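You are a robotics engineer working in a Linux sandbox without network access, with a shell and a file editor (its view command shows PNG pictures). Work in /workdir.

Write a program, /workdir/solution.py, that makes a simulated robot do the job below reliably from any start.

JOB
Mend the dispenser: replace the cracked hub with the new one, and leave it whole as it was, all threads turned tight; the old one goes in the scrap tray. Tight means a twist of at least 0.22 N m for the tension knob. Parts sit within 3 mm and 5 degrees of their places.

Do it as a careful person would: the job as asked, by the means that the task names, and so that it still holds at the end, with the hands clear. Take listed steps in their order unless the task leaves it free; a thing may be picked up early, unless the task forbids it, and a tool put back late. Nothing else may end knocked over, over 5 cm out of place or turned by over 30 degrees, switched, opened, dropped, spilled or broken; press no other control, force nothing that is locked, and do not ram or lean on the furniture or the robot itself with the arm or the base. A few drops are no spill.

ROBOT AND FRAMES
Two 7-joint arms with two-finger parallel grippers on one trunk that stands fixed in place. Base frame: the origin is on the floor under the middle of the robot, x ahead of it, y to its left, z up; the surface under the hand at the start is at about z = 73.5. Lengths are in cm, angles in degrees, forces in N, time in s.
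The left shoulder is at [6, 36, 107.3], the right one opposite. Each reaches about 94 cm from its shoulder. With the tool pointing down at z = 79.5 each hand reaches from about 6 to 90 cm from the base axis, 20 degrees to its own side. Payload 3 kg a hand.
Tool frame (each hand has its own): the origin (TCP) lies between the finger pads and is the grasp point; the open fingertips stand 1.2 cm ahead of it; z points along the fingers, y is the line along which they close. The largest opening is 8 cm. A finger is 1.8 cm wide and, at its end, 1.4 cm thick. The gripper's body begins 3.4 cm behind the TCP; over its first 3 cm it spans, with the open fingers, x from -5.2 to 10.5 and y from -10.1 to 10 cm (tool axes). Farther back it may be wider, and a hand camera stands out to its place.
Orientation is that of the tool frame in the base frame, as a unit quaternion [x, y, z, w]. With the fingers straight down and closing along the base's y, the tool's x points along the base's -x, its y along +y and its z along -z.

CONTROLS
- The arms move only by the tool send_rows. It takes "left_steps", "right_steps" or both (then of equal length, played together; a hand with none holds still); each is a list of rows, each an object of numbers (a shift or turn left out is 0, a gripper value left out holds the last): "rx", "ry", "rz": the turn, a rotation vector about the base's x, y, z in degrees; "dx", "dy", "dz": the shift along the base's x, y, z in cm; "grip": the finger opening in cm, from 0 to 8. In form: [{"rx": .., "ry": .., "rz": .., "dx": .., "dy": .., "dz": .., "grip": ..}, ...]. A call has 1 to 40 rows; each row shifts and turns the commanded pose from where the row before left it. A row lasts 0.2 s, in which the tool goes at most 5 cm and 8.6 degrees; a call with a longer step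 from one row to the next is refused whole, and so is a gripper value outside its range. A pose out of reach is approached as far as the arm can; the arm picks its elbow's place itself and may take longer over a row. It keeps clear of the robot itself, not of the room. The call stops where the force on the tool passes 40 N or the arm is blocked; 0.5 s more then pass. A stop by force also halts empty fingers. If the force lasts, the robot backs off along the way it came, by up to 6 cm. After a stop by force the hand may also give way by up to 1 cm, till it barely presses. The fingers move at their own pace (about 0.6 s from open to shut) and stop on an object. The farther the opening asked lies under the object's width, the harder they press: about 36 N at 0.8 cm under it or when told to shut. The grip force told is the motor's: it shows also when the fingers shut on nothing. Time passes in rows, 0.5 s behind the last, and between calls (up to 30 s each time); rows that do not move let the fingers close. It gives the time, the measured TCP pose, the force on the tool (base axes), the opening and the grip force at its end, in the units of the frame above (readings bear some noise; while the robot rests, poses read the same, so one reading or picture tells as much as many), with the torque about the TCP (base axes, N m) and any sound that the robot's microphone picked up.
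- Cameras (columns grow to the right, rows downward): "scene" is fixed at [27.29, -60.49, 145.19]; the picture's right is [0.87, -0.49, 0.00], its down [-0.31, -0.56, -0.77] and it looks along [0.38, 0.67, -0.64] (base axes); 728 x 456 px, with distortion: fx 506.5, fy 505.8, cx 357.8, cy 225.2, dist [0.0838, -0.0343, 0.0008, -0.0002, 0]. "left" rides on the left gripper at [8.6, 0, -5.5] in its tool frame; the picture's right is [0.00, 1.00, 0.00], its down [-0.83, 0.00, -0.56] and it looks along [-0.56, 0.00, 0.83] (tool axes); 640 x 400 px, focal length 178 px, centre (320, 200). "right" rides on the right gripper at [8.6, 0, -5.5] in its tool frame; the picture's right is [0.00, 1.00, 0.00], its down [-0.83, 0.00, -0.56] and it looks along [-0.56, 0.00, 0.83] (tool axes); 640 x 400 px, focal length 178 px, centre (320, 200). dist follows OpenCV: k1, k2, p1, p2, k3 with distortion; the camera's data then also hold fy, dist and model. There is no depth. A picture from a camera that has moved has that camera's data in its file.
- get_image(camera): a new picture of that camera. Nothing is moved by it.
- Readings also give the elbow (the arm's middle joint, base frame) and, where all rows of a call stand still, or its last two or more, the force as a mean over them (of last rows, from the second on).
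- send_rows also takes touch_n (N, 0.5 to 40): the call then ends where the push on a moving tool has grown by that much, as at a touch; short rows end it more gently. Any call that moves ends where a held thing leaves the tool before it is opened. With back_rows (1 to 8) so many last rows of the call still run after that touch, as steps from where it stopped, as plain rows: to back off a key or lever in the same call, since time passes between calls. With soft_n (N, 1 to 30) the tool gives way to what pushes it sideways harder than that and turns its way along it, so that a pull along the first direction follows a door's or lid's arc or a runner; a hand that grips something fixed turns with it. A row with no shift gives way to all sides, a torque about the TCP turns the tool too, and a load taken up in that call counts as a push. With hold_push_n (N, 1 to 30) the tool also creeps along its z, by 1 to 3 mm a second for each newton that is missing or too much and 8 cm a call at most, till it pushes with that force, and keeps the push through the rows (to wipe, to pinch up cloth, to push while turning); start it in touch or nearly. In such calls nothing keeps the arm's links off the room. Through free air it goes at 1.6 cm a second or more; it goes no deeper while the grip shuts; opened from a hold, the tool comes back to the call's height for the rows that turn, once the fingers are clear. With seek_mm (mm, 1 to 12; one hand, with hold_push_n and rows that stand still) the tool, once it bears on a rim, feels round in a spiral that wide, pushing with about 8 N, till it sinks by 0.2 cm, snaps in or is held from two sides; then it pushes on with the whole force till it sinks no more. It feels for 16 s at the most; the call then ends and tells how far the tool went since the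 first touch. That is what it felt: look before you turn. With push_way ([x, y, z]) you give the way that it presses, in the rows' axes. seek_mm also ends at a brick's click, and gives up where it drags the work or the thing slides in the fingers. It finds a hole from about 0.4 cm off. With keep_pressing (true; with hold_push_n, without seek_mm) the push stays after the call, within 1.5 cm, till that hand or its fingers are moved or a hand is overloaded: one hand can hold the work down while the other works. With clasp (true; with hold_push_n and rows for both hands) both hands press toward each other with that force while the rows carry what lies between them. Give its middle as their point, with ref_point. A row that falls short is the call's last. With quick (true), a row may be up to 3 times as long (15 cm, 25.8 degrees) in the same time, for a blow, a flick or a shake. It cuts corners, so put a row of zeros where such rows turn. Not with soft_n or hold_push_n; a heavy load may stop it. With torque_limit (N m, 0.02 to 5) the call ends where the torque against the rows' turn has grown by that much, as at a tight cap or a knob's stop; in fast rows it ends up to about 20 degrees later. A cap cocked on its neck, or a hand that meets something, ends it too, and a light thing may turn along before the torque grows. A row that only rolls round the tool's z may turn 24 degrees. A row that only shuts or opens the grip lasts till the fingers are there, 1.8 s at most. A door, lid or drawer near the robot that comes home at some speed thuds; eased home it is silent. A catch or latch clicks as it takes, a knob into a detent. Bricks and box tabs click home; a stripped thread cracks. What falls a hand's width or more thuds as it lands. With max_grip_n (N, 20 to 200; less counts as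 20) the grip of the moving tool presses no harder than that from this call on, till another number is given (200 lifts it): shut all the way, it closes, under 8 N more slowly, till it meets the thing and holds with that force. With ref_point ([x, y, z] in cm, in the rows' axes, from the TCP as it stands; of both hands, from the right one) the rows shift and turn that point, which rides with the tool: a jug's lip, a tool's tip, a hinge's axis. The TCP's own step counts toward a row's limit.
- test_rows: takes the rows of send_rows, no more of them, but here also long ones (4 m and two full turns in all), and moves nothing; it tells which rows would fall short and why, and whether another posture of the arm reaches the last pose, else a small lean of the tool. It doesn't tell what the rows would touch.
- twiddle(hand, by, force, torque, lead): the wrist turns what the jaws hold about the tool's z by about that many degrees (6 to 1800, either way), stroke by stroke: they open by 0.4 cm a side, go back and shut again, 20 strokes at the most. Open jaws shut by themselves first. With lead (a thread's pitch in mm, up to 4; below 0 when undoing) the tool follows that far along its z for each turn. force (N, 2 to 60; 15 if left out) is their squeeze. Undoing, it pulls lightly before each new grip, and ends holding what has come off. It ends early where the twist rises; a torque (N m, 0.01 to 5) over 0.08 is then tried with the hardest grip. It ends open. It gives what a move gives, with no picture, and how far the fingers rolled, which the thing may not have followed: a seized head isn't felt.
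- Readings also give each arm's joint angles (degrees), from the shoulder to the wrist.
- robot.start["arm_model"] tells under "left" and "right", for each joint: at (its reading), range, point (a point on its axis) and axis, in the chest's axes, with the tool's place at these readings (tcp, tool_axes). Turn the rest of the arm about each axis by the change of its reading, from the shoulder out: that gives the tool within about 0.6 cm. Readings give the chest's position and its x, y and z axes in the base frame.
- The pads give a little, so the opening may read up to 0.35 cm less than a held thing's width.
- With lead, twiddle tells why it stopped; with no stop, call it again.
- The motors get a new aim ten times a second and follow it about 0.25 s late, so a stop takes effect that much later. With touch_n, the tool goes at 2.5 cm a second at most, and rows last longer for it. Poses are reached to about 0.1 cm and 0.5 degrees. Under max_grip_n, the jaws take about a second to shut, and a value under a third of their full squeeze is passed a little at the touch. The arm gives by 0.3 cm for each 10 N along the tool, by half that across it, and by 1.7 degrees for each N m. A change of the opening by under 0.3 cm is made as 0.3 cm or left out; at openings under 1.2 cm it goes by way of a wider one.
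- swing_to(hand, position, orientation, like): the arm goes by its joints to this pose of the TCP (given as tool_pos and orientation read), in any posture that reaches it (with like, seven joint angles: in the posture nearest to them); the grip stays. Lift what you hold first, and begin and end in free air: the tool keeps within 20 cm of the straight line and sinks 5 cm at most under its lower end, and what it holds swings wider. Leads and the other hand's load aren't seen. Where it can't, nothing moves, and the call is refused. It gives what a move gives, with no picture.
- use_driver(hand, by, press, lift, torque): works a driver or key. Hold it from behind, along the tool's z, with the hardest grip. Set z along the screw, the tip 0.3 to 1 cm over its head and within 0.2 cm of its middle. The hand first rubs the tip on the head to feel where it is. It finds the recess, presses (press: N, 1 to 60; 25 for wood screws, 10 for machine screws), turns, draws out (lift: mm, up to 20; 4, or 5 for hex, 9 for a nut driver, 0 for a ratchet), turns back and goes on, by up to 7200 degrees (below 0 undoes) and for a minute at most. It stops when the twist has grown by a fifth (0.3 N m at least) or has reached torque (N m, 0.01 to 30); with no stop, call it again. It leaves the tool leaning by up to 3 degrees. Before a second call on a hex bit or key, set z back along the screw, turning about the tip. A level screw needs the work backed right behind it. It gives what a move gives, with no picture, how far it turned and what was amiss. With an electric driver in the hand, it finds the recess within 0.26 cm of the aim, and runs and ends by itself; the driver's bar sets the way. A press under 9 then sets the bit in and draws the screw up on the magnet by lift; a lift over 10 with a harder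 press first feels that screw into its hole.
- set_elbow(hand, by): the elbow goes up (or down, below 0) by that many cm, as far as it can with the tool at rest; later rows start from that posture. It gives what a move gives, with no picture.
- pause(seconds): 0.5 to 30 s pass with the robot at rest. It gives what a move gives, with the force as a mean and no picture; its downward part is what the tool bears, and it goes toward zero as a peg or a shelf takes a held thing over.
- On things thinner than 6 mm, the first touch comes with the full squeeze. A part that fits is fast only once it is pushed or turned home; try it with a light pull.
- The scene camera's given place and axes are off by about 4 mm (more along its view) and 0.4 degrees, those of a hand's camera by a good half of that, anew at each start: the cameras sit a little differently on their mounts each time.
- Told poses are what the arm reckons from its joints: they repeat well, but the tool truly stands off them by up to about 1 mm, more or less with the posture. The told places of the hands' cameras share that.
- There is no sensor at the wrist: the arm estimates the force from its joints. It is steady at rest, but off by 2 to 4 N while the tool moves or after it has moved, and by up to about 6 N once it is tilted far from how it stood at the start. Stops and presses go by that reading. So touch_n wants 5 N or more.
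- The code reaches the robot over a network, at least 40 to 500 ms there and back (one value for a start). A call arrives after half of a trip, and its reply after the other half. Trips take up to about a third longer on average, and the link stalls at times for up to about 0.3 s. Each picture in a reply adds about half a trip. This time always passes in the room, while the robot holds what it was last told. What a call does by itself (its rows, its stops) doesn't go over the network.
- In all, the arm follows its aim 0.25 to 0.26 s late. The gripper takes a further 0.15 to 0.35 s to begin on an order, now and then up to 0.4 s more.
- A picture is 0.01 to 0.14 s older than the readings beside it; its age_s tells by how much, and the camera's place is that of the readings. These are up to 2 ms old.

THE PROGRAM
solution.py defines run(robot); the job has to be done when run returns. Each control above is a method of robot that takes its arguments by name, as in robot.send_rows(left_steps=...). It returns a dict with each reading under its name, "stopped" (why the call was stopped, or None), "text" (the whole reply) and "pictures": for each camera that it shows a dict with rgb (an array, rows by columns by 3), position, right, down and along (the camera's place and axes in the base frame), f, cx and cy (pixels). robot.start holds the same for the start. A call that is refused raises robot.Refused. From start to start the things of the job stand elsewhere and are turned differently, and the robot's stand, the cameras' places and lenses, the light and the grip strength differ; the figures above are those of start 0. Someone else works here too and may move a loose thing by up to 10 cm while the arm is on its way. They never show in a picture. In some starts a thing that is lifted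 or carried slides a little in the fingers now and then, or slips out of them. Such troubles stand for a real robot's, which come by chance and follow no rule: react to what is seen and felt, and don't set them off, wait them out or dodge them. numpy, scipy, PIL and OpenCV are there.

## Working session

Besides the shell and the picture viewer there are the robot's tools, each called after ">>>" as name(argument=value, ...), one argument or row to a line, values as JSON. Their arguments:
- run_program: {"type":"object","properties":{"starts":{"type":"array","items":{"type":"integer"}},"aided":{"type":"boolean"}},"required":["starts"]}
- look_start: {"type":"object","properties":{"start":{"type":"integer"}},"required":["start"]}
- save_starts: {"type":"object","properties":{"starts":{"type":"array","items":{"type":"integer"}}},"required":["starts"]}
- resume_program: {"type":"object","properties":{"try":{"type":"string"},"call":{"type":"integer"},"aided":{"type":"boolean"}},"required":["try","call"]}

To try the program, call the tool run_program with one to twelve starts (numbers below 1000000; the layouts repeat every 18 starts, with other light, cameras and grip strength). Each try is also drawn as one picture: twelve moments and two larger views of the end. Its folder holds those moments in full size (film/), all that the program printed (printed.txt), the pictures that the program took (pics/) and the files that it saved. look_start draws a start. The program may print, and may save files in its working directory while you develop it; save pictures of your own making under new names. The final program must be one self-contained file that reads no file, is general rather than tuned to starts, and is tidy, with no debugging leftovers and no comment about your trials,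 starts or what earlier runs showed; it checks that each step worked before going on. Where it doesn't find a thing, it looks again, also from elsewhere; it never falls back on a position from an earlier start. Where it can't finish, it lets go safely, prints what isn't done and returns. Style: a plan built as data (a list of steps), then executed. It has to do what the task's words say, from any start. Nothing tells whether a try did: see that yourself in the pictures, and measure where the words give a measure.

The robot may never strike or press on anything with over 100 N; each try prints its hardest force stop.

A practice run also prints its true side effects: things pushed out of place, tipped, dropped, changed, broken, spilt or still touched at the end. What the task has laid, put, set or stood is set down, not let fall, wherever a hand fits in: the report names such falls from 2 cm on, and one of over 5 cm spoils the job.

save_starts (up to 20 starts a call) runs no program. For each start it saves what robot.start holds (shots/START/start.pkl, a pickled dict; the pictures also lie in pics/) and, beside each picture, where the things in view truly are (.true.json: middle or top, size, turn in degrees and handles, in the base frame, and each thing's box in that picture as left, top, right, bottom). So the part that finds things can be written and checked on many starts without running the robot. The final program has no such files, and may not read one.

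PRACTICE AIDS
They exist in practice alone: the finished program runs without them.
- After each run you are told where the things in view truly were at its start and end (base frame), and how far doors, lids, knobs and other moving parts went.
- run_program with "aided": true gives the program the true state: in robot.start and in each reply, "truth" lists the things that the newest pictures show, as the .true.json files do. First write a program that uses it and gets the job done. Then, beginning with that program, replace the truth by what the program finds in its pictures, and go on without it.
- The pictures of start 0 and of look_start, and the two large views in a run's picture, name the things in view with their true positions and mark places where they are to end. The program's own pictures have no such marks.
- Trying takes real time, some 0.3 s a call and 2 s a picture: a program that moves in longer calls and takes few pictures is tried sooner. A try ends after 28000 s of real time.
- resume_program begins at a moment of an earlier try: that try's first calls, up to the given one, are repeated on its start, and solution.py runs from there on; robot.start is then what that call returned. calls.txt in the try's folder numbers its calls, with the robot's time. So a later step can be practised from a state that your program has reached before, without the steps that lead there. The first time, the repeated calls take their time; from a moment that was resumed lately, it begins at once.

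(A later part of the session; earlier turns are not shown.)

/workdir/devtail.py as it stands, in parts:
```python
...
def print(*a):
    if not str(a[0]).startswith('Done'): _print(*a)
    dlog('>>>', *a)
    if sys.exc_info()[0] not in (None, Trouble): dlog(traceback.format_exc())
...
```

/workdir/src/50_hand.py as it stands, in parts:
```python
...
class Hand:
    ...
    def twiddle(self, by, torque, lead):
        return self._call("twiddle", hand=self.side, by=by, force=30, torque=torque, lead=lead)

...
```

```bash
cd /workdir; cat runs/015_start7/printed.txt | cut -c1-200
```

```text
{'dispenser foot': -104.0, 'tension knob': -104.0}
push [64.14, 13.07, 94.54] F [-6.4, 1.7, 19.9] M [0.03, 0.35, 0.19] w 4.2 q7 8.3 None {'dispenser foot': -104.0, 'tension knob': -104.0}
right_mean force: [0.05, -0.7, 0.2]
right_moment: [-0.13, 0.13, -0.04]
right_gripper_width: 8.01
right_grasp_force: 0.2
right_joint angles: [-8.8, -32.4, -27.5, 148.8, 0.7, 61.3, -92.8]
right_elbow: [-5.2, -38.1, 137.9]
left joints allow a turn about the tool's z of: [250.0, -120.0]
chest position: [-0.06, -0.01, 107.32]
chest axes: [[1.0, 0.0, 0.0006], [0.0, 1.0, 0.0001], [-0.0006, -0.0001, 1.0]]
undo [64.14, 13.07, 94.54] F [-7.3, 2.8, 20.4] M [0.08, 0.04, -0.08] w 4.2 q7 11.1 None {'dispenser foot': -104.0, 'tension knob': -101.0}
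undo [64.15, 13.06, 94.54] F [-5.9, 3.4, 18.9] M [-0.07, 0.2, -0.14] w 4.2 q7 13.7 None {'dispenser foot': -104.0, 'tension knob': -99.0}
undo [64.15, 13.06, 94.54] F [-5.6, 3.6, 21.5] M [0.18, 0.42, -0.09] w 4.2 q7 16.9 None {'dispenser foot': -104.0, 'tension knob': -95.0}
undo [64.15, 13.05, 94.55] F [-5.6, 1.9, 20.0] M [0.17, 0.38, -0.05] w 4.2 q7 19.7 None {'dispenser foot': -104.0, 'tension knob': -92.0}
undo [64.15, 13.04, 94.55] F [-6.3, 3.0, 19.8] M [-0.01, 0.26, -0.16] w 4.2 q7 22.6 None {'dispenser foot': -104.0, 'tension knob': -89.0}
undo [64.15, 13.04, 94.55] F [-6.5, 2.6, 20.7] M [0.14, 0.12, -0.01] w 4.2 q7 25.6 None {'dispenser foot': -104.0, 'tension knob': -86.0}
undo [64.15, 13.04, 94.55] F [-4.5, 1.6, 19.4] M [0.35, 0.46, 0.05] w 4.2 q7 28.3 None {'dispenser foot': -104.0, 'tension knob': -84.0}
undo [64.16, 13.04, 94.55] F [-5.3, 2.2, 19.5] M [0.16, 0.35, 0.02] w 4.2 q7 31.2 None {'dispenser foot': -104.0, 'tension knob': -80.0}
undo [64.18, 12.99, 94.54] F [-6.0, 2.1, 20.1] M [0.17, 0.16, 0.05] w 4.2 q7 34.3 None {'dispenser foot': -104.0, 'tension knob': -77.0}
undo [64.18, 12.99, 94.54] F [-6.2, 3.0, 21.1] M [0.25, 0.17, 0.09] w 4.2 q7 37.2 None {'dispenser foot': -104.0, 'tension knob': -74.0}
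undo [64.19, 12.98, 94.54] F [-5.9, 2.7, 21.9] M [0.3, 0.29, 0.16] w 4.2 q7 40.0 None {'dispenser foot': -104.0, 'tension knob': -71.0}
undo [64.19, 12.98, 94.54] F [-5.7, 1.9, 19.5] M [0.08, 0.26, 0.01] w 4.2 q7 43.1 None {'dispenser foot': -104.0, 'tension knob': -68.0}
undo [64.19, 12.98, 94.54] F [-6.1, 1.3, 19.4] M [0.12, 0.2, 0.18] w 4.2 q7 46.0 None {'dispenser foot': -104.0, 'tension knob': -65.0}
undo [64.2, 12.97, 94.54] F [-5.5, 1.6, 19.0] M [0.31, 0.12, 0.17] w 4.2 q7 48.8 None {'dispenser foot': -104.0, 'tension knob': -62.0}
undo30 [64.22, 12.96, 94.55] F [-4.4, -0.5, 19.3] M [0.26, 0.24, 0.14] w 4.2 q7 77.1 None {'dispenser foot': -104.0, 'tension knob': -32.0}
do30 [64.2, 12.97, 94.54] F [-6.0, 1.5, 20.2] M [0.2, 0.22, 0.08] w 4.2 q7 48.9 None {'dispenser foot': -104.0, 'tension knob': -62.0}
do [64.2, 12.98, 94.54] F [-6.7, 2.3, 18.7] M [0.11, 0.04, 0.28] w 4.2 q7 46.0 None {'dispenser foot': -104.0, 'tension knob': -65.0}
do [64.21, 12.98, 94.54] F [-6.9, 1.7, 19.3] M [0.2, -0.01, 0.19] w 4.2 q7 42.9 None {'dispenser foot': -104.0, 'tension knob': -68.0}
do [64.21, 12.98, 94.54] F [-6.7, 0.7, 18.3] M [0.39, -0.01, 0.06] w 4.2 q7 40.3 None {'dispenser foot': -104.0, 'tension knob': -71.0}
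do [64.21, 12.98, 94.53] F [-7.3, 2.9, 20.4] M [0.15, 0.09, 0.17] w 4.2 q7 37.4 None {'dispenser foot': -104.0, 'tension knob': -74.0}
do [64.21, 12.99, 94.53] F [-6.8, 1.3, 20.3] M [0.14, 0.33, 0.12] w 4.2 q7 34.5 None {'dispenser foot': -104.0, 'tension knob': -77.0}
do [64.21, 12.99, 94.53] F [-7.1, 1.4, 20.3] M [0.07, 0.15, 0.21] w 4.2 q7 31.4 None {'dispenser foot': -104.0, 'tension knob': -80.0}
do [64.21, 12.99, 94.53] F [-5.7, 1.7, 21.1] M [0.02, 0.18, 0.24] w 4.2 q7 28.9 None {'dispenser foot': -104.0, 'tension knob': -83.0}
do [64.22, 12.99, 94.53] F [-6.1, 2.5, 19.8] M [-0.12, 0.14, 0.27] w 4.2 q7 26.1 None {'dispenser foot': -104.0, 'tension knob': -86.0}
do [64.21, 12.99, 94.53] F [-5.4, 1.2, 18.7] M [-0.29, 0.31, 0.38] w 4.2 q7 23.1 None {'dispenser foot': -104.0, 'tension knob': -89.0}
do [64.22, 13.0, 94.53] F [-7.4, 2.2, 21.1] M [-0.05, 0.07, 0.35] w 4.2 q7 20.1 None {'dispenser foot': -104.0, 'tension knob': -92.0}
do [64.22, 13.0, 94.53] F [-5.8, 2.7, 19.9] M [-0.04, 0.34, 0.34] w 4.2 q7 17.3 None {'dispenser foot': -104.0, 'tension knob': -95.0}
do [64.23, 13.01, 94.53] F [-7.1, 3.1, 21.7] M [-0.07, 0.2, 0.37] w 4.2 q7 14.4 None {'dispenser foot': -104.0, 'tension knob': -98.0}
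do [64.23, 13.01, 94.52] F [-6.0, 2.7, 20.4] M [-0.23, 0.34, 0.37] w 4.2 q7 11.8 None {'dispenser foot': -104.0, 'tension knob': -100.0}
do [64.23, 13.03, 94.52] F [-6.7, 2.8, 20.1] M [-0.13, 0.11, 0.52] w 4.2 q7 8.9 None {'dispenser foot': -104.0, 'tension knob': -103.0}
do [64.25, 13.03, 94.51] F [-3.4, 3.0, 19.3] M [-0.11, 0.31, 0.6] w 4.2 q7 6.5 None {'dispenser foot': -104.0, 'tension knob': -104.0}
do [64.31, 13.03, 94.45] F [-1.5, -0.7, 17.6] M [-0.09, 0.22, 0.78] w 4.17 q7 3.4 None {'dispenser foot': -104.0, 'tension knob': -104.0}
do [64.35, 13.01, 94.4] F [-2.9, -1.9, 19.1] M [-0.03, 0.1, 0.7] w 4.14 q7 0.4 None {'dispenser foot': -104.0, 'tension knob': -104.0}
do [64.37, 12.97, 94.34] F [-1.6, -1.9, 18.4] M [-0.01, 0.21, 0.43] w 4.11 q7 -2.6 None {'dispenser foot': -104.0, 'tension knob': -104.0}
```

```bash
cd /workdir; cat > solution.py <<'EOF'
import numpy as np
def yaws(robot):
    r = robot.get_image(camera="scene")
    t = {x['name']: x for x in r.get('truth', [])}
    return [t[k]['yaw'] for k in ('dispenser foot', 'tension knob') if k in t]
def show(tag, r, robot):
    print(tag, r['left_tool_pos'], 'F', r['left_wrist_force'], 'Mz', r['left_moment'][2], 'w', r['left_gripper_width'], 'q7', r['left_joint angles'][6], (r['stopped'] or '')[:70], r.get('fingers rolled'), r['text'].split('\n')[-1][:70], yaws(robot))
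def run(robot):
    for limit in (0.2, 0.3, 0.4, 0.45):
        r = robot.send_rows(left_steps=[{}]*5 + [{'rz': 4}]*15, hold_push_n=20); show('undo', r, robot)
        r = robot.send_rows(left_steps=[{}]*3 + [{'rz': -2}]*37, hold_push_n=20, torque_limit=limit); show(f'do {limit}', r, robot)
    r = robot.send_rows(left_steps=[{'grip': 6}]); show('open', r, robot)
    for tq in (0.08, 0.15, 0.2):
        r = robot.send_rows(left_steps=[{'grip': 0}]); show('shut', r, robot)
        r = robot.send_rows(left_steps=[{}]*5 + [{'rz': 4}]*15, hold_push_n=20); show('undo', r, robot)
        r = robot.twiddle(hand='left', by=-200, force=30, torque=0.3, lead=-1.5); show('tw undo', r, robot)
        r = robot.twiddle(hand='left', by=900, force=30, torque=tq, lead=1.5); show(f'tw {tq}', r, robot)
        r = robot.send_rows(left_steps=[{'grip': 0}]); show('shut', r, robot)
        r = robot.send_rows(left_steps=[{}]*5 + [{'rz': -2}]*35, hold_push_n=20, torque_limit=0.4); show('do 0.4', r, robot)
        r = robot.send_rows(left_steps=[{'grip': 6}]); show('open', r, robot)
        r = robot.twiddle(hand='left', by=60, force=30, torque=0.33, lead=1.5); show('tw check', r, robot)
EOF
```

```text
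(no output)
```

>>> resume_program(
  try="014_start7",
  call=28,
  aided=true,
)

```text
start 7: the program ran to its end; ended at 340 s after 66 calls; force stops 0; side effects: none; picture: runs/016_start7/film.png
truly, at the start (base frame, cm): dispenser foot middle [64.2, 13.0, 83.3], turned -104.0 degrees; hub middle [79.3, 23.0, 75.0], turned 151.0 degrees; green film roll middle [64.2, 13.0, 80.0], turned -104.0 degrees; black roll plug middle [64.2, 13.0, 83.3], turned -104.0 degrees; dispenser grip middle [64.2, 13.0, 88.5], turned -104.0 degrees; tension knob middle [64.2, 13.0, 93.6], turned -104.0 degrees; cracked hub middle [64.2, 13.0, 76.7], turned -104.0 degrees; scrap top [66.0, -11.0, 73.9], turned -90.0 degrees; scrap tray middle [66.0, -11.0, 75.2], turned -90.0 degrees
truly, at the end (base frame, cm): dispenser foot middle [64.4, 13.0, 83.3], turned -126.0 degrees; hub middle [79.3, 23.0, 75.0], turned 151.0 degrees; green film roll middle [64.5, 13.0, 80.0], turned -110.0 degrees; black roll plug middle [64.5, 13.0, 83.3], turned -110.0 degrees; dispenser grip middle [64.5, 12.9, 88.5], turned -112.0 degrees; tension knob middle [64.4, 13.0, 93.6], turned -125.0 degrees; cracked hub middle [64.4, 13.0, 76.7], turned -126.0 degrees; scrap top [66.0, -11.0, 73.9], turned -90.0 degrees; scrap tray middle [66.0, -11.0, 75.2], turned -90.0 degrees; leaflet middle [100.6, 6.8, 86.8], turned -106.0 degrees
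0.0006, 0.0, 1.0]] [-115.0, -52.0]
tw undo [64.37, 13.03, 94.47] F [-0.2, -0.2, 0.3] Mz 0.05 w 6.36 q7 -42.6  -200.0 strokes: 3 [-115.0, 149.0]
tw 0.15 [64.4, 12.91, 94.39] F [0.9, 0.5, -0.1] Mz -0.14 w 6.36 q7 -51.5 the twist at the wrist rose to the torque asked for 240.0 stopped: the twist at the wrist rose to the torque asked for [-115.0, -100.0]
shut [64.4, 12.91, 94.39] F [0.7, 0.4, -0.2] Mz -0.15 w 4.14 q7 -51.5  None chest axes: [[1.0, 0.0, 0.0], [0.0, 1.0, 0.0], [0.0, 0.0, 1.0]] [-115.0, -100.0]
do 0.4 [64.39, 12.91, 94.39] F [0.9, 0.4, 0.5] Mz 0.14 w 4.14 q7 -55.2 stopped in row 8 (left hand): the torque grew by the amount asked; the None stopped in row 8 (left hand): the torque grew by the amount asked; the [-115.0, -104.0]
open [64.39, 12.9, 94.39] F [0.8, 0.1, 0.2] Mz 0.15 w 6.03 q7 -55.2  None chest axes: [[1.0, 0.0, 0.0], [0.0, 1.0, 0.0], [0.0, 0.0, 1.0]] [-115.0, -104.0]
tw check [64.4, 12.93, 94.39] F [0.1, 0.4, -1.5] Mz 0.02 w 6.3 q7 -72.0 the twist at the wrist rose to the torque asked for 1.0 stopped: the twist at the wrist rose to the torque asked for [-120.0, -116.0]
shut [64.4, 12.93, 94.39] F [-0.1, 0.3, -1.5] Mz 0.02 w 4.08 q7 -72.0  None chest axes: [[1.0, 0.0, 0.0], [0.0, 1.0, 0.0], [0.0, 0.0, 1.0]] [-120.0, -116.0]
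undo [64.5, 12.95, 94.4] F [-3.1, 2.6, 20.2] Mz 0.03 w 4.08 q7 -15.2  None chest axes: [[1.0, 0.0, 0.0005], [0.0, 1.0, 0.0], [-0.0005, 0.0, 1.0]] [-120.0, -56.0]
tw undo [64.36, 13.04, 94.48] F [0.8, -0.4, -0.4] Mz 0.15 w 6.21 q7 3.3  -200.0 strokes: 3 [-120.0, 144.0]
tw 0.2 [64.45, 13.03, 94.47] F [1.4, -1.4, 1.0] Mz 0.06 w 6.18 q7 -11.3 the twist at the wrist rose to the torque asked for 249.0 stopped: the twist at the wrist rose to the torque asked for [-120.0, -112.0]
shut [64.45, 13.03, 94.47] F [1.5, -1.3, 1.1] Mz 0.06 w 4.08 q7 -11.3  None chest axes: [[1.0, 0.0, 0.0], [0.0, 1.0, 0.0], [0.0, 0.0, 1.0]] [-120.0, -112.0]
do 0.4 [64.45, 13.03, 94.46] F [-1.3, 0.4, 2.0] Mz -0.08 w 4.08 q7 -18.0 stopped in row 10 (left hand): the torque grew by the amount asked; th None stopped in row 10 (left hand): the torque grew by the amount asked; th [-120.0, -119.0]
open [64.56, 13.05, 94.44] F [0.3, -0.4, 0.5] Mz 0.14 w 5.97 q7 -17.6  None chest axes: [[1.0, 0.0, 0.0], [0.0, 1.0, 0.0], [0.0, 0.0, 1.0]] [-120.0, -119.0]
tw check [64.45, 12.95, 94.44] F [0.1, -0.3, -0.5] Mz 0.17 w 6.21 q7 -24.4 the twist at the wrist rose to the torque asked for 2.0 stopped: the twist at the wrist rose to the torque asked for [-126.0, -125.0]
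```

```bash
cd /workdir; cat runs/016_start7/printed.txt | cut -c1-260
```

```text
undo [64.19, 13.0, 94.54] F [-5.6, 1.4, 20.3] Mz 0.0 w 4.2 q7 66.0  None chest axes: [[1.0, 0.0, 0.0006], [0.0, 1.0, 0.0], [-0.0006, 0.0, 1.0]] [-104.0, -44.0]
do 0.2 [64.19, 13.0, 94.55] F [-3.5, 0.8, 0.5] Mz 0.06 w 4.2 q7 61.3 stopped in row 6 (left hand): the torque grew by the amount asked; the None stopped in row 6 (left hand): the torque grew by the amount asked; the [-104.0, -49.0]
undo [64.25, 12.97, 94.59] F [-8.1, 4.5, 19.6] Mz 0.04 w 4.2 q7 118.3  None chest axes: [[1.0, 0.0, 0.0006], [0.0, 1.0, 0.0], [-0.0006, 0.0, 1.0]] [-104.0, 11.0]
do 0.3 [64.22, 12.98, 94.55] F [-9.2, 3.6, 19.3] Mz 0.06 w 4.2 q7 48.1  None chest axes: [[1.0, 0.0, 0.0007], [0.0, 1.0, 0.0], [-0.0007, 0.0, 1.0]] [-104.0, -63.0]
undo [64.27, 12.96, 94.57] F [-5.2, 1.2, 19.7] Mz 0.23 w 4.2 q7 105.1  None chest axes: [[1.0, 0.0, 0.0006], [0.0, 1.0, 0.0001], [-0.0006, -0.0001 [-104.0, -3.0]
do 0.4 [64.27, 12.99, 94.54] F [-10.6, 4.4, 21.8] Mz 0.26 w 4.2 q7 34.6  None chest axes: [[1.0, 0.0, 0.0008], [0.0, 1.0, 0.0], [-0.0008, 0.0, 1.0]] [-104.0, -76.0]
undo [64.3, 12.96, 94.56] F [-5.7, 1.3, 21.5] Mz 0.05 w 4.2 q7 92.0  None chest axes: [[1.0, 0.0, 0.0006], [0.0, 1.0, 0.0], [-0.0006, 0.0, 1.0]] [-104.0, -17.0]
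do 0.45 [64.29, 13.03, 94.52] F [-7.9, 3.3, 20.4] Mz 0.42 w 4.2 q7 21.2  None chest axes: [[1.0, 0.0, 0.0006], [0.0, 1.0, 0.0], [-0.0006, 0.0, 1.0]] [-105.0, -90.0]
open [64.28, 13.02, 94.4] F [0.8, 0.0, 0.6] Mz 0.23 w 6.0 q7 21.2  None chest axes: [[1.0, 0.0, 0.0001], [0.0, 1.0, -0.0001], [-0.0001, 0.0001 [-105.0, -90.0]
shut [64.3, 13.02, 94.42] F [0.7, 0.3, 0.3] Mz 0.22 w 4.2 q7 21.2  None chest axes: [[1.0, 0.0, 0.0], [0.0, 1.0, 0.0], [0.0, 0.0, 1.0]] [-105.0, -90.0]
undo [64.33, 12.97, 94.44] F [-4.2, 0.8, 18.7] Mz 0.05 w 4.2 q7 78.8  None chest axes: [[1.0, 0.0, 0.0005], [0.0, 1.0, 0.0], [-0.0005, 0.0, 1.0]] [-105.0, -30.0]
tw undo [64.37, 13.06, 94.46] F [-1.0, 0.2, -0.6] Mz 0.05 w 6.42 q7 98.0  -200.0 strokes: 2 [-105.0, 170.0]
tw 0.08 [64.37, 13.01, 94.39] F [0.2, 0.3, 1.3] Mz 0.21 w 6.42 q7 -86.5 the twist at the wrist rose to the torque asked for 214.0 stopped: the twist at the wrist rose to the torque asked for [-105.0, -84.0]
shut [64.37, 13.02, 94.39] F [0.0, 0.4, 1.0] Mz 0.22 w 4.17 q7 -86.5  None chest axes: [[1.0, 0.0, 0.0], [0.0, 1.0, 0.0], [0.0, 0.0, 1.0]] [-105.0, -84.0]
do 0.4 [64.39, 13.01, 94.36] F [2.8, 0.1, -0.5] Mz -0.01 w 4.17 q7 -107.0 stopped in row 18 (left hand): the torque grew by the amount asked; th None stopped in row 18 (left hand): the torque grew by the amount asked; th [-105.0, -104.0]
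open [64.39, 13.01, 94.36] F [2.1, -0.3, -0.6] Mz 0.08 w 5.97 q7 -107.0  None chest axes: [[1.0, 0.0, 0.0], [0.0, 1.0, 0.0], [0.0, 0.0, 1.0]] [-105.0, -104.0]
tw check [64.45, 13.04, 94.32] F [0.4, 0.6, 1.0] Mz -0.05 w 6.36 q7 -118.7 the twist at the wrist rose to the torque asked for 1.0 stopped: the twist at the wrist rose to the torque asked for [-115.0, -112.0]
shut [64.45, 13.04, 94.32] F [0.4, 0.5, 1.0] Mz -0.06 w 4.14 q7 -118.8  None chest axes: [[1.0, 0.0, 0.0], [0.0, 1.0, 0.0], [0.0, 0.0, 1.0]] [-115.0, -112.0]
undo [64.4, 13.07, 94.34] F [-7.1, 3.5, 21.0] Mz 0.02 w 4.14 q7 -62.3  None chest axes: [[1.0, 0.0, 0.0006], [0.0, 1.0, 0.0], [-0.0006, 0.0, 1.0]] [-115.0, -52.0]
tw undo [64.37, 13.03, 94.47] F [-0.2, -0.2, 0.3] Mz 0.05 w 6.36 q7 -42.6  -200.0 strokes: 3 [-115.0, 149.0]
tw 0.15 [64.4, 12.91, 94.39] F [0.9, 0.5, -0.1] Mz -0.14 w 6.36 q7 -51.5 the twist at the wrist rose to the torque asked for 240.0 stopped: the twist at the wrist rose to the torque asked for [-115.0, -100.0]
shut [64.4, 12.91, 94.39] F [0.7, 0.4, -0.2] Mz -0.15 w 4.14 q7 -51.5  None chest axes: [[1.0, 0.0, 0.0], [0.0, 1.0, 0.0], [0.0, 0.0, 1.0]] [-115.0, -100.0]
do 0.4 [64.39, 12.91, 94.39] F [0.9, 0.4, 0.5] Mz 0.14 w 4.14 q7 -55.2 stopped in row 8 (left hand): the torque grew by the amount asked; the None stopped in row 8 (left hand): the torque grew by the amount asked; the [-115.0, -104.0]
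open [64.39, 12.9, 94.39] F [0.8, 0.1, 0.2] Mz 0.15 w 6.03 q7 -55.2  None chest axes: [[1.0, 0.0, 0.0], [0.0, 1.0, 0.0], [0.0, 0.0, 1.0]] [-115.0, -104.0]
tw check [64.4, 12.93, 94.39] F [0.1, 0.4, -1.5] Mz 0.02 w 6.3 q7 -72.0 the twist at the wrist rose to the torque asked for 1.0 stopped: the twist at the wrist rose to the torque asked for [-120.0, -116.0]
shut [64.4, 12.93, 94.39] F [-0.1, 0.3, -1.5] Mz 0.02 w 4.08 q7 -72.0  None chest axes: [[1.0, 0.0, 0.0], [0.0, 1.0, 0.0], [0.0, 0.0, 1.0]] [-120.0, -116.0]
undo [64.5, 12.95, 94.4] F [-3.1, 2.6, 20.2] Mz 0.03 w 4.08 q7 -15.2  None chest axes: [[1.0, 0.0, 0.0005], [0.0, 1.0, 0.0], [-0.0005, 0.0, 1.0]] [-120.0, -56.0]
tw undo [64.36, 13.04, 94.48] F [0.8, -0.4, -0.4] Mz 0.15 w 6.21 q7 3.3  -200.0 strokes: 3 [-120.0, 144.0]
tw 0.2 [64.45, 13.03, 94.47] F [1.4, -1.4, 1.0] Mz 0.06 w 6.18 q7 -11.3 the twist at the wrist rose to the torque asked for 249.0 stopped: the twist at the wrist rose to the torque asked for [-120.0, -112.0]
shut [64.45, 13.03, 94.47] F [1.5, -1.3, 1.1] Mz 0.06 w 4.08 q7 -11.3  None chest axes: [[1.0, 0.0, 0.0], [0.0, 1.0, 0.0], [0.0, 0.0, 1.0]] [-120.0, -112.0]
do 0.4 [64.45, 13.03, 94.46] F [-1.3, 0.4, 2.0] Mz -0.08 w 4.08 q7 -18.0 stopped in row 10 (left hand): the torque grew by the amount asked; th None stopped in row 10 (left hand): the torque grew by the amount asked; th [-120.0, -119.0]
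open [64.56, 13.05, 94.44] F [0.3, -0.4, 0.5] Mz 0.14 w 5.97 q7 -17.6  None chest axes: [[1.0, 0.0, 0.0], [0.0, 1.0, 0.0], [0.0, 0.0, 1.0]] [-120.0, -119.0]
tw check [64.45, 12.95, 94.44] F [0.1, -0.3, -0.5] Mz 0.17 w 6.21 q7 -24.4 the twist at the wrist rose to the torque asked for 2.0 stopped: the twist at the wrist rose to the torque asked for [-126.0, -125.0]
```

```bash
cd /workdir; cat ed.py; for s in 9 14 16 0; do echo == $s; grep -n -A32 "choose.*cracked" runs/014_start$s/dev.txt | grep -E "choose|plan_put|lower|>>>|touch_n|confirm.*cracked" | cut -c1-200 | head -24; done
```

```text
def sub(f,*pairs):
    f='/workdir/'+f; s=open(f).read()
    for a,b in pairs:
        assert s.count(a)==1,(f,a,s.count(a)); s=s.replace(a,b)
    open(f,'w').write(s)
def cut(f,a,b,new):
    f='/workdir/'+f; s=open(f).read(); i=s.index(a); j=s.index(b,i) if b else len(s)
    open(f,'w').write(s[:i]+new+s[j:])
== 9
94:   choose [0.9s] cracked hub->tray left cost 0.20 az -90 angle 67
100-#88 t342 send_rows l 9 {'touch_n': 9} -> [69.56, 23.03, 78.53] F[0.8, 0.5, 1.0] Mz0.06 w7.18 
101-#89 t344 send_rows l 7 {'touch_n': 7} -> [69.63, 21.56, 77.92] F[0.9, 0.6, 1.5] Mz0.11 w7.18 
103-#91 t354 send_rows l 40 {'touch_n': 14} -> [69.55, 21.57, 97.98] F[2.3, 1.2, -1.2] Mz-0.14 w3.47 
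105-   plan_put [0.4s] cracked hub->tray cost 0.51 az -120 spot [ 66.  -11.1  75.8] tilt 9
108-#96 t366 send_rows l 9 {'touch_n': 7} -> [66.19, -10.92, 78.88] F[3.9, -0.3, 0.6] Mz-0.26 w3.47 stopped in row 9 (left hand): TOUCH the row's line, as far along as the tool got
109-#97 t367 send_rows l 3 {'touch_n': 10} -> [66.24, -10.97, 78.7] F[1.8, 0.5, 2.2] Mz0.05 w3.47 stopped in row 3 (left hand): TOUCH the row's line, as far along as the tool got
110-   lower [0.0s] 1.59
111->>> While trying to put the cracked hub in the scrap tray: the left arm found something in the way of the cracked hub.
114-   plan_put [0.5s] cracked hub->tray cost 0.88 az -60 spot [ 66.  -11.1  75.8] tilt 9
120-#103 t380 send_rows l 9 {'touch_n': 7} -> [65.95, -10.89, 78.7] F[2.2, 1.0, 0.2] Mz-0.04 w3.47 stopped in row 9 (left hand): TOUCH the row's line, as far along as the tool got
121-#104 t382 send_rows l 2 {'touch_n': 10} -> [65.95, -10.89, 78.52] F[2.5, 1.8, 2.4] Mz-0.13 w3.47 stopped in row 2 (left hand): TOUCH the row's line, as far along as the tool got
122-   lower [0.0s] 1.41
123->>> While trying to put the cracked hub in the scrap tray: the left arm found something in the way of the cracked hub.
126-   plan_put [0.5s] cracked hub->tray cost 1.82 az -90 spot [ 66.  -11.1  76.6] tilt 26
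== 14
95:   choose [1.2s] cracked hub->tray left cost 0.11 az -60 angle 67
101-#89 t347 send_rows l 9 {'touch_n': 9} -> [71.46, 31.89, 78.44] F[3.3, 0.0, 1.9] Mz-0.59 w6.96 
102-#90 t349 send_rows l 6 {'touch_n': 7} -> [72.18, 30.68, 77.96] F[3.9, 0.3, 2.1] Mz-0.45 w6.96 
104-#92 t360 send_rows l 40 {'touch_n': 14} -> [72.15, 30.72, 97.94] F[3.6, -0.7, 1.2] Mz-0.46 w3.5 
106-   plan_put [0.4s] cracked hub->tray cost 0.28 az -60 spot [70.9 -6.2 75.8] tilt 9
109-#97 t371 send_rows l 9 {'touch_n': 7} -> [70.81, -6.26, 78.73] F[4.1, -1.2, 1.7] Mz-0.41 w3.5 stopped in row 9 (left hand): TOUCH the row's line, as far along as the tool got
110-#98 t372 send_rows l 2 {'touch_n': 10} -> [70.82, -6.25, 78.51] F[3.7, -0.2, 3.8] Mz-0.5 w3.5 stopped in row 2 (left hand): TOUCH the row's line, as far along as the tool got
111-   lower [0.0s] 1.38
112->>> While trying to put the cracked hub in the scrap tray: the left arm found something in the way of the cracked hub.
115-   plan_put [0.4s] cracked hub->tray cost 1.16 az -90 spot [70.9 -6.2 76.6] tilt 26
118-#104 t384 send_rows l 9 {'touch_n': 7} -> [70.87, -6.47, 78.51] F[4.1, -0.6, 0.9] Mz-0.36 w3.5 
119-#105 t387 send_rows l 22 {'touch_n': 6} -> [70.92, -6.54, 77.83] F[3.5, 0.4, 1.3] Mz-0.37 w3.5 stopped in row 9 (left hand): TOUCH the row's line, as far along as the tool got
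120-   lower [0.0s] -0.00
123-   confirm [0.0s] #108 True m[0.91 2.  ] cracked hub [70.51 -6.16 75.4 ] tilt 0.0 err [-0.09  0.04  0.  ] ttilt 0
124->>> Done: put the cracked hub in the scrap tray.
125-   choose [0.5s] new hub->rod left cost 0.41 az -45 angle 67
== 16
96:   choose [0.9s] cracked hub->tray left cost 0.12 az -75 angle 67
102-#90 t331 send_rows l 9 {'touch_n': 9} -> [66.21, 27.49, 78.48] F[-0.4, -0.1, -2.4] Mz0.47 w6.98 
103-#91 t333 send_rows l 7 {'touch_n': 7} -> [66.57, 26.2, 77.9] F[-0.3, 1.6, -0.4] Mz0.31 w6.98 
105-#93 t343 send_rows l 40 {'touch_n': 14} -> [66.56, 26.23, 97.97] F[0.8, 1.4, -2.1] Mz0.09 w3.47 
107-   plan_put [0.4s] cracked hub->tray cost 0.57 az -135 spot [61.  -6.4 75.8] tilt 9
110-#98 t354 send_rows l 9 {'touch_n': 7} -> [61.36, -6.32, 79.12] F[-1.7, 0.4, 0.4] Mz0.3 w3.47 stopped in row 9 (left hand): TOUCH the row's line, as far along as the tool got
111-#99 t356 send_rows l 3 {'touch_n': 10} -> [61.41, -6.2, 79.07] F[-1.0, 0.6, 2.2] Mz0.14 w3.47 stopped in row 3 (left hand): TOUCH the row's line, as far along as the tool got
112-   lower [0.0s] 1.96
113->>> While trying to put the cracked hub in the scrap tray: the left arm found something in the way of the cracked hub.
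116-   plan_put [0.5s] cracked hub->tray cost 0.86 az -75 spot [61.  -6.4 75.8] tilt 9
119-#105 t369 send_rows l 9 {'touch_n': 7} -> [61.07, -6.05, 79.12] F[0.1, 0.0, 0.3] Mz0.32 w3.47 stopped in row 9 (left hand): TOUCH the row's line, as far along as the tool got
120-#106 t370 send_rows l 3 {'touch_n': 10} -> [61.16, -6.04, 78.95] F[-1.3, -0.2, 2.6] Mz0.28 w3.47 stopped in row 3 (left hand): TOUCH the row's line, as far along as the tool got
121-   lower [0.0s] 1.84
122->>> While trying to put the cracked hub in the scrap tray: the left arm found something in the way of the cracked hub.
125-   plan_put [0.5s] cracked hub->tray cost 1.82 az -105 spot [61.  -6.4 76.6] tilt 26
128-#112 t380 send_rows l 9 {'touch_n': 7} -> [61.19, -6.39, 78.56] F[-0.3, 1.1, 0.0] Mz0.16 w3.47 
== 0
94:   choose [0.5s] cracked hub->tray left cost 0.13 az -45 angle 67
100-#88 t338 send_rows l 9 {'touch_n': 9} -> [67.65, 12.23, 78.53] F[-1.5, -0.2, 0.4] Mz0.17 w7.02 
101-#89 t341 send_rows l 7 {'touch_n': 7} -> [68.63, 11.23, 77.99] F[-3.3, -0.5, 0.6] Mz0.25 w7.02 
103-#91 t351 send_rows l 40 {'touch_n': 14} -> [68.62, 11.25, 97.98] F[-1.6, -1.1, -0.5] Mz0.15 w3.57 
105-   plan_put [0.4s] cracked hub->tray cost 0.58 az -75 spot [ 61.1 -26.3  75.8] tilt 9
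108-#96 t362 send_rows l 9 {'touch_n': 7} -> [61.03, -26.06, 79.05] F[-2.7, -1.5, 0.7] Mz0.15 w3.57 stopped in row 9 (left hand): TOUCH the row's line, as far along as the tool got
109-#97 t363 send_rows l 3 {'touch_n': 10} -> [61.1, -26.05, 78.91] F[0.0, -1.2, 2.9] Mz-0.11 w3.57 stopped in row 3 (left hand): TOUCH the row's line, as far along as the tool got
110-   lower [0.0s] 1.72
111->>> While trying to put the cracked hub in the scrap tray: the left arm found something in the way of the cracked hub.
114-   plan_put [0.4s] cracked hub->tray cost 1.42 az -105 spot [ 61.1 -26.3  75.8] tilt 9
117-#103 t371 send_rows l 9 {'touch_n': 7} -> [61.17, -26.12, 78.92] F[-1.5, -0.4, 2.5] Mz-0.15 w3.57 stopped in row 9 (left hand): TOUCH the row's line, as far along as the tool got
118-#104 t373 send_rows l 3 {'touch_n': 10} -> [61.11, -26.21, 78.7] F[-2.9, -1.3, 5.4] Mz0.14 w3.57 stopped in row 3 (left hand): TOUCH the row's line, as far along as the tool got
119-   lower [0.0s] 1.51
120->>> While trying to put the cracked hub in the scrap tray: the left arm found something in the way of the cracked hub.
123-   plan_put [0.4s] cracked hub->tray cost 2.57 az -104 spot [ 61.1 -26.3  76.6] tilt 26
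126-#110 t381 send_rows l 9 {'touch_n': 7} -> [61.06, -26.47, 78.52] F[-3.0, -1.6, 1.1] Mz-0.06 w3.57 
```

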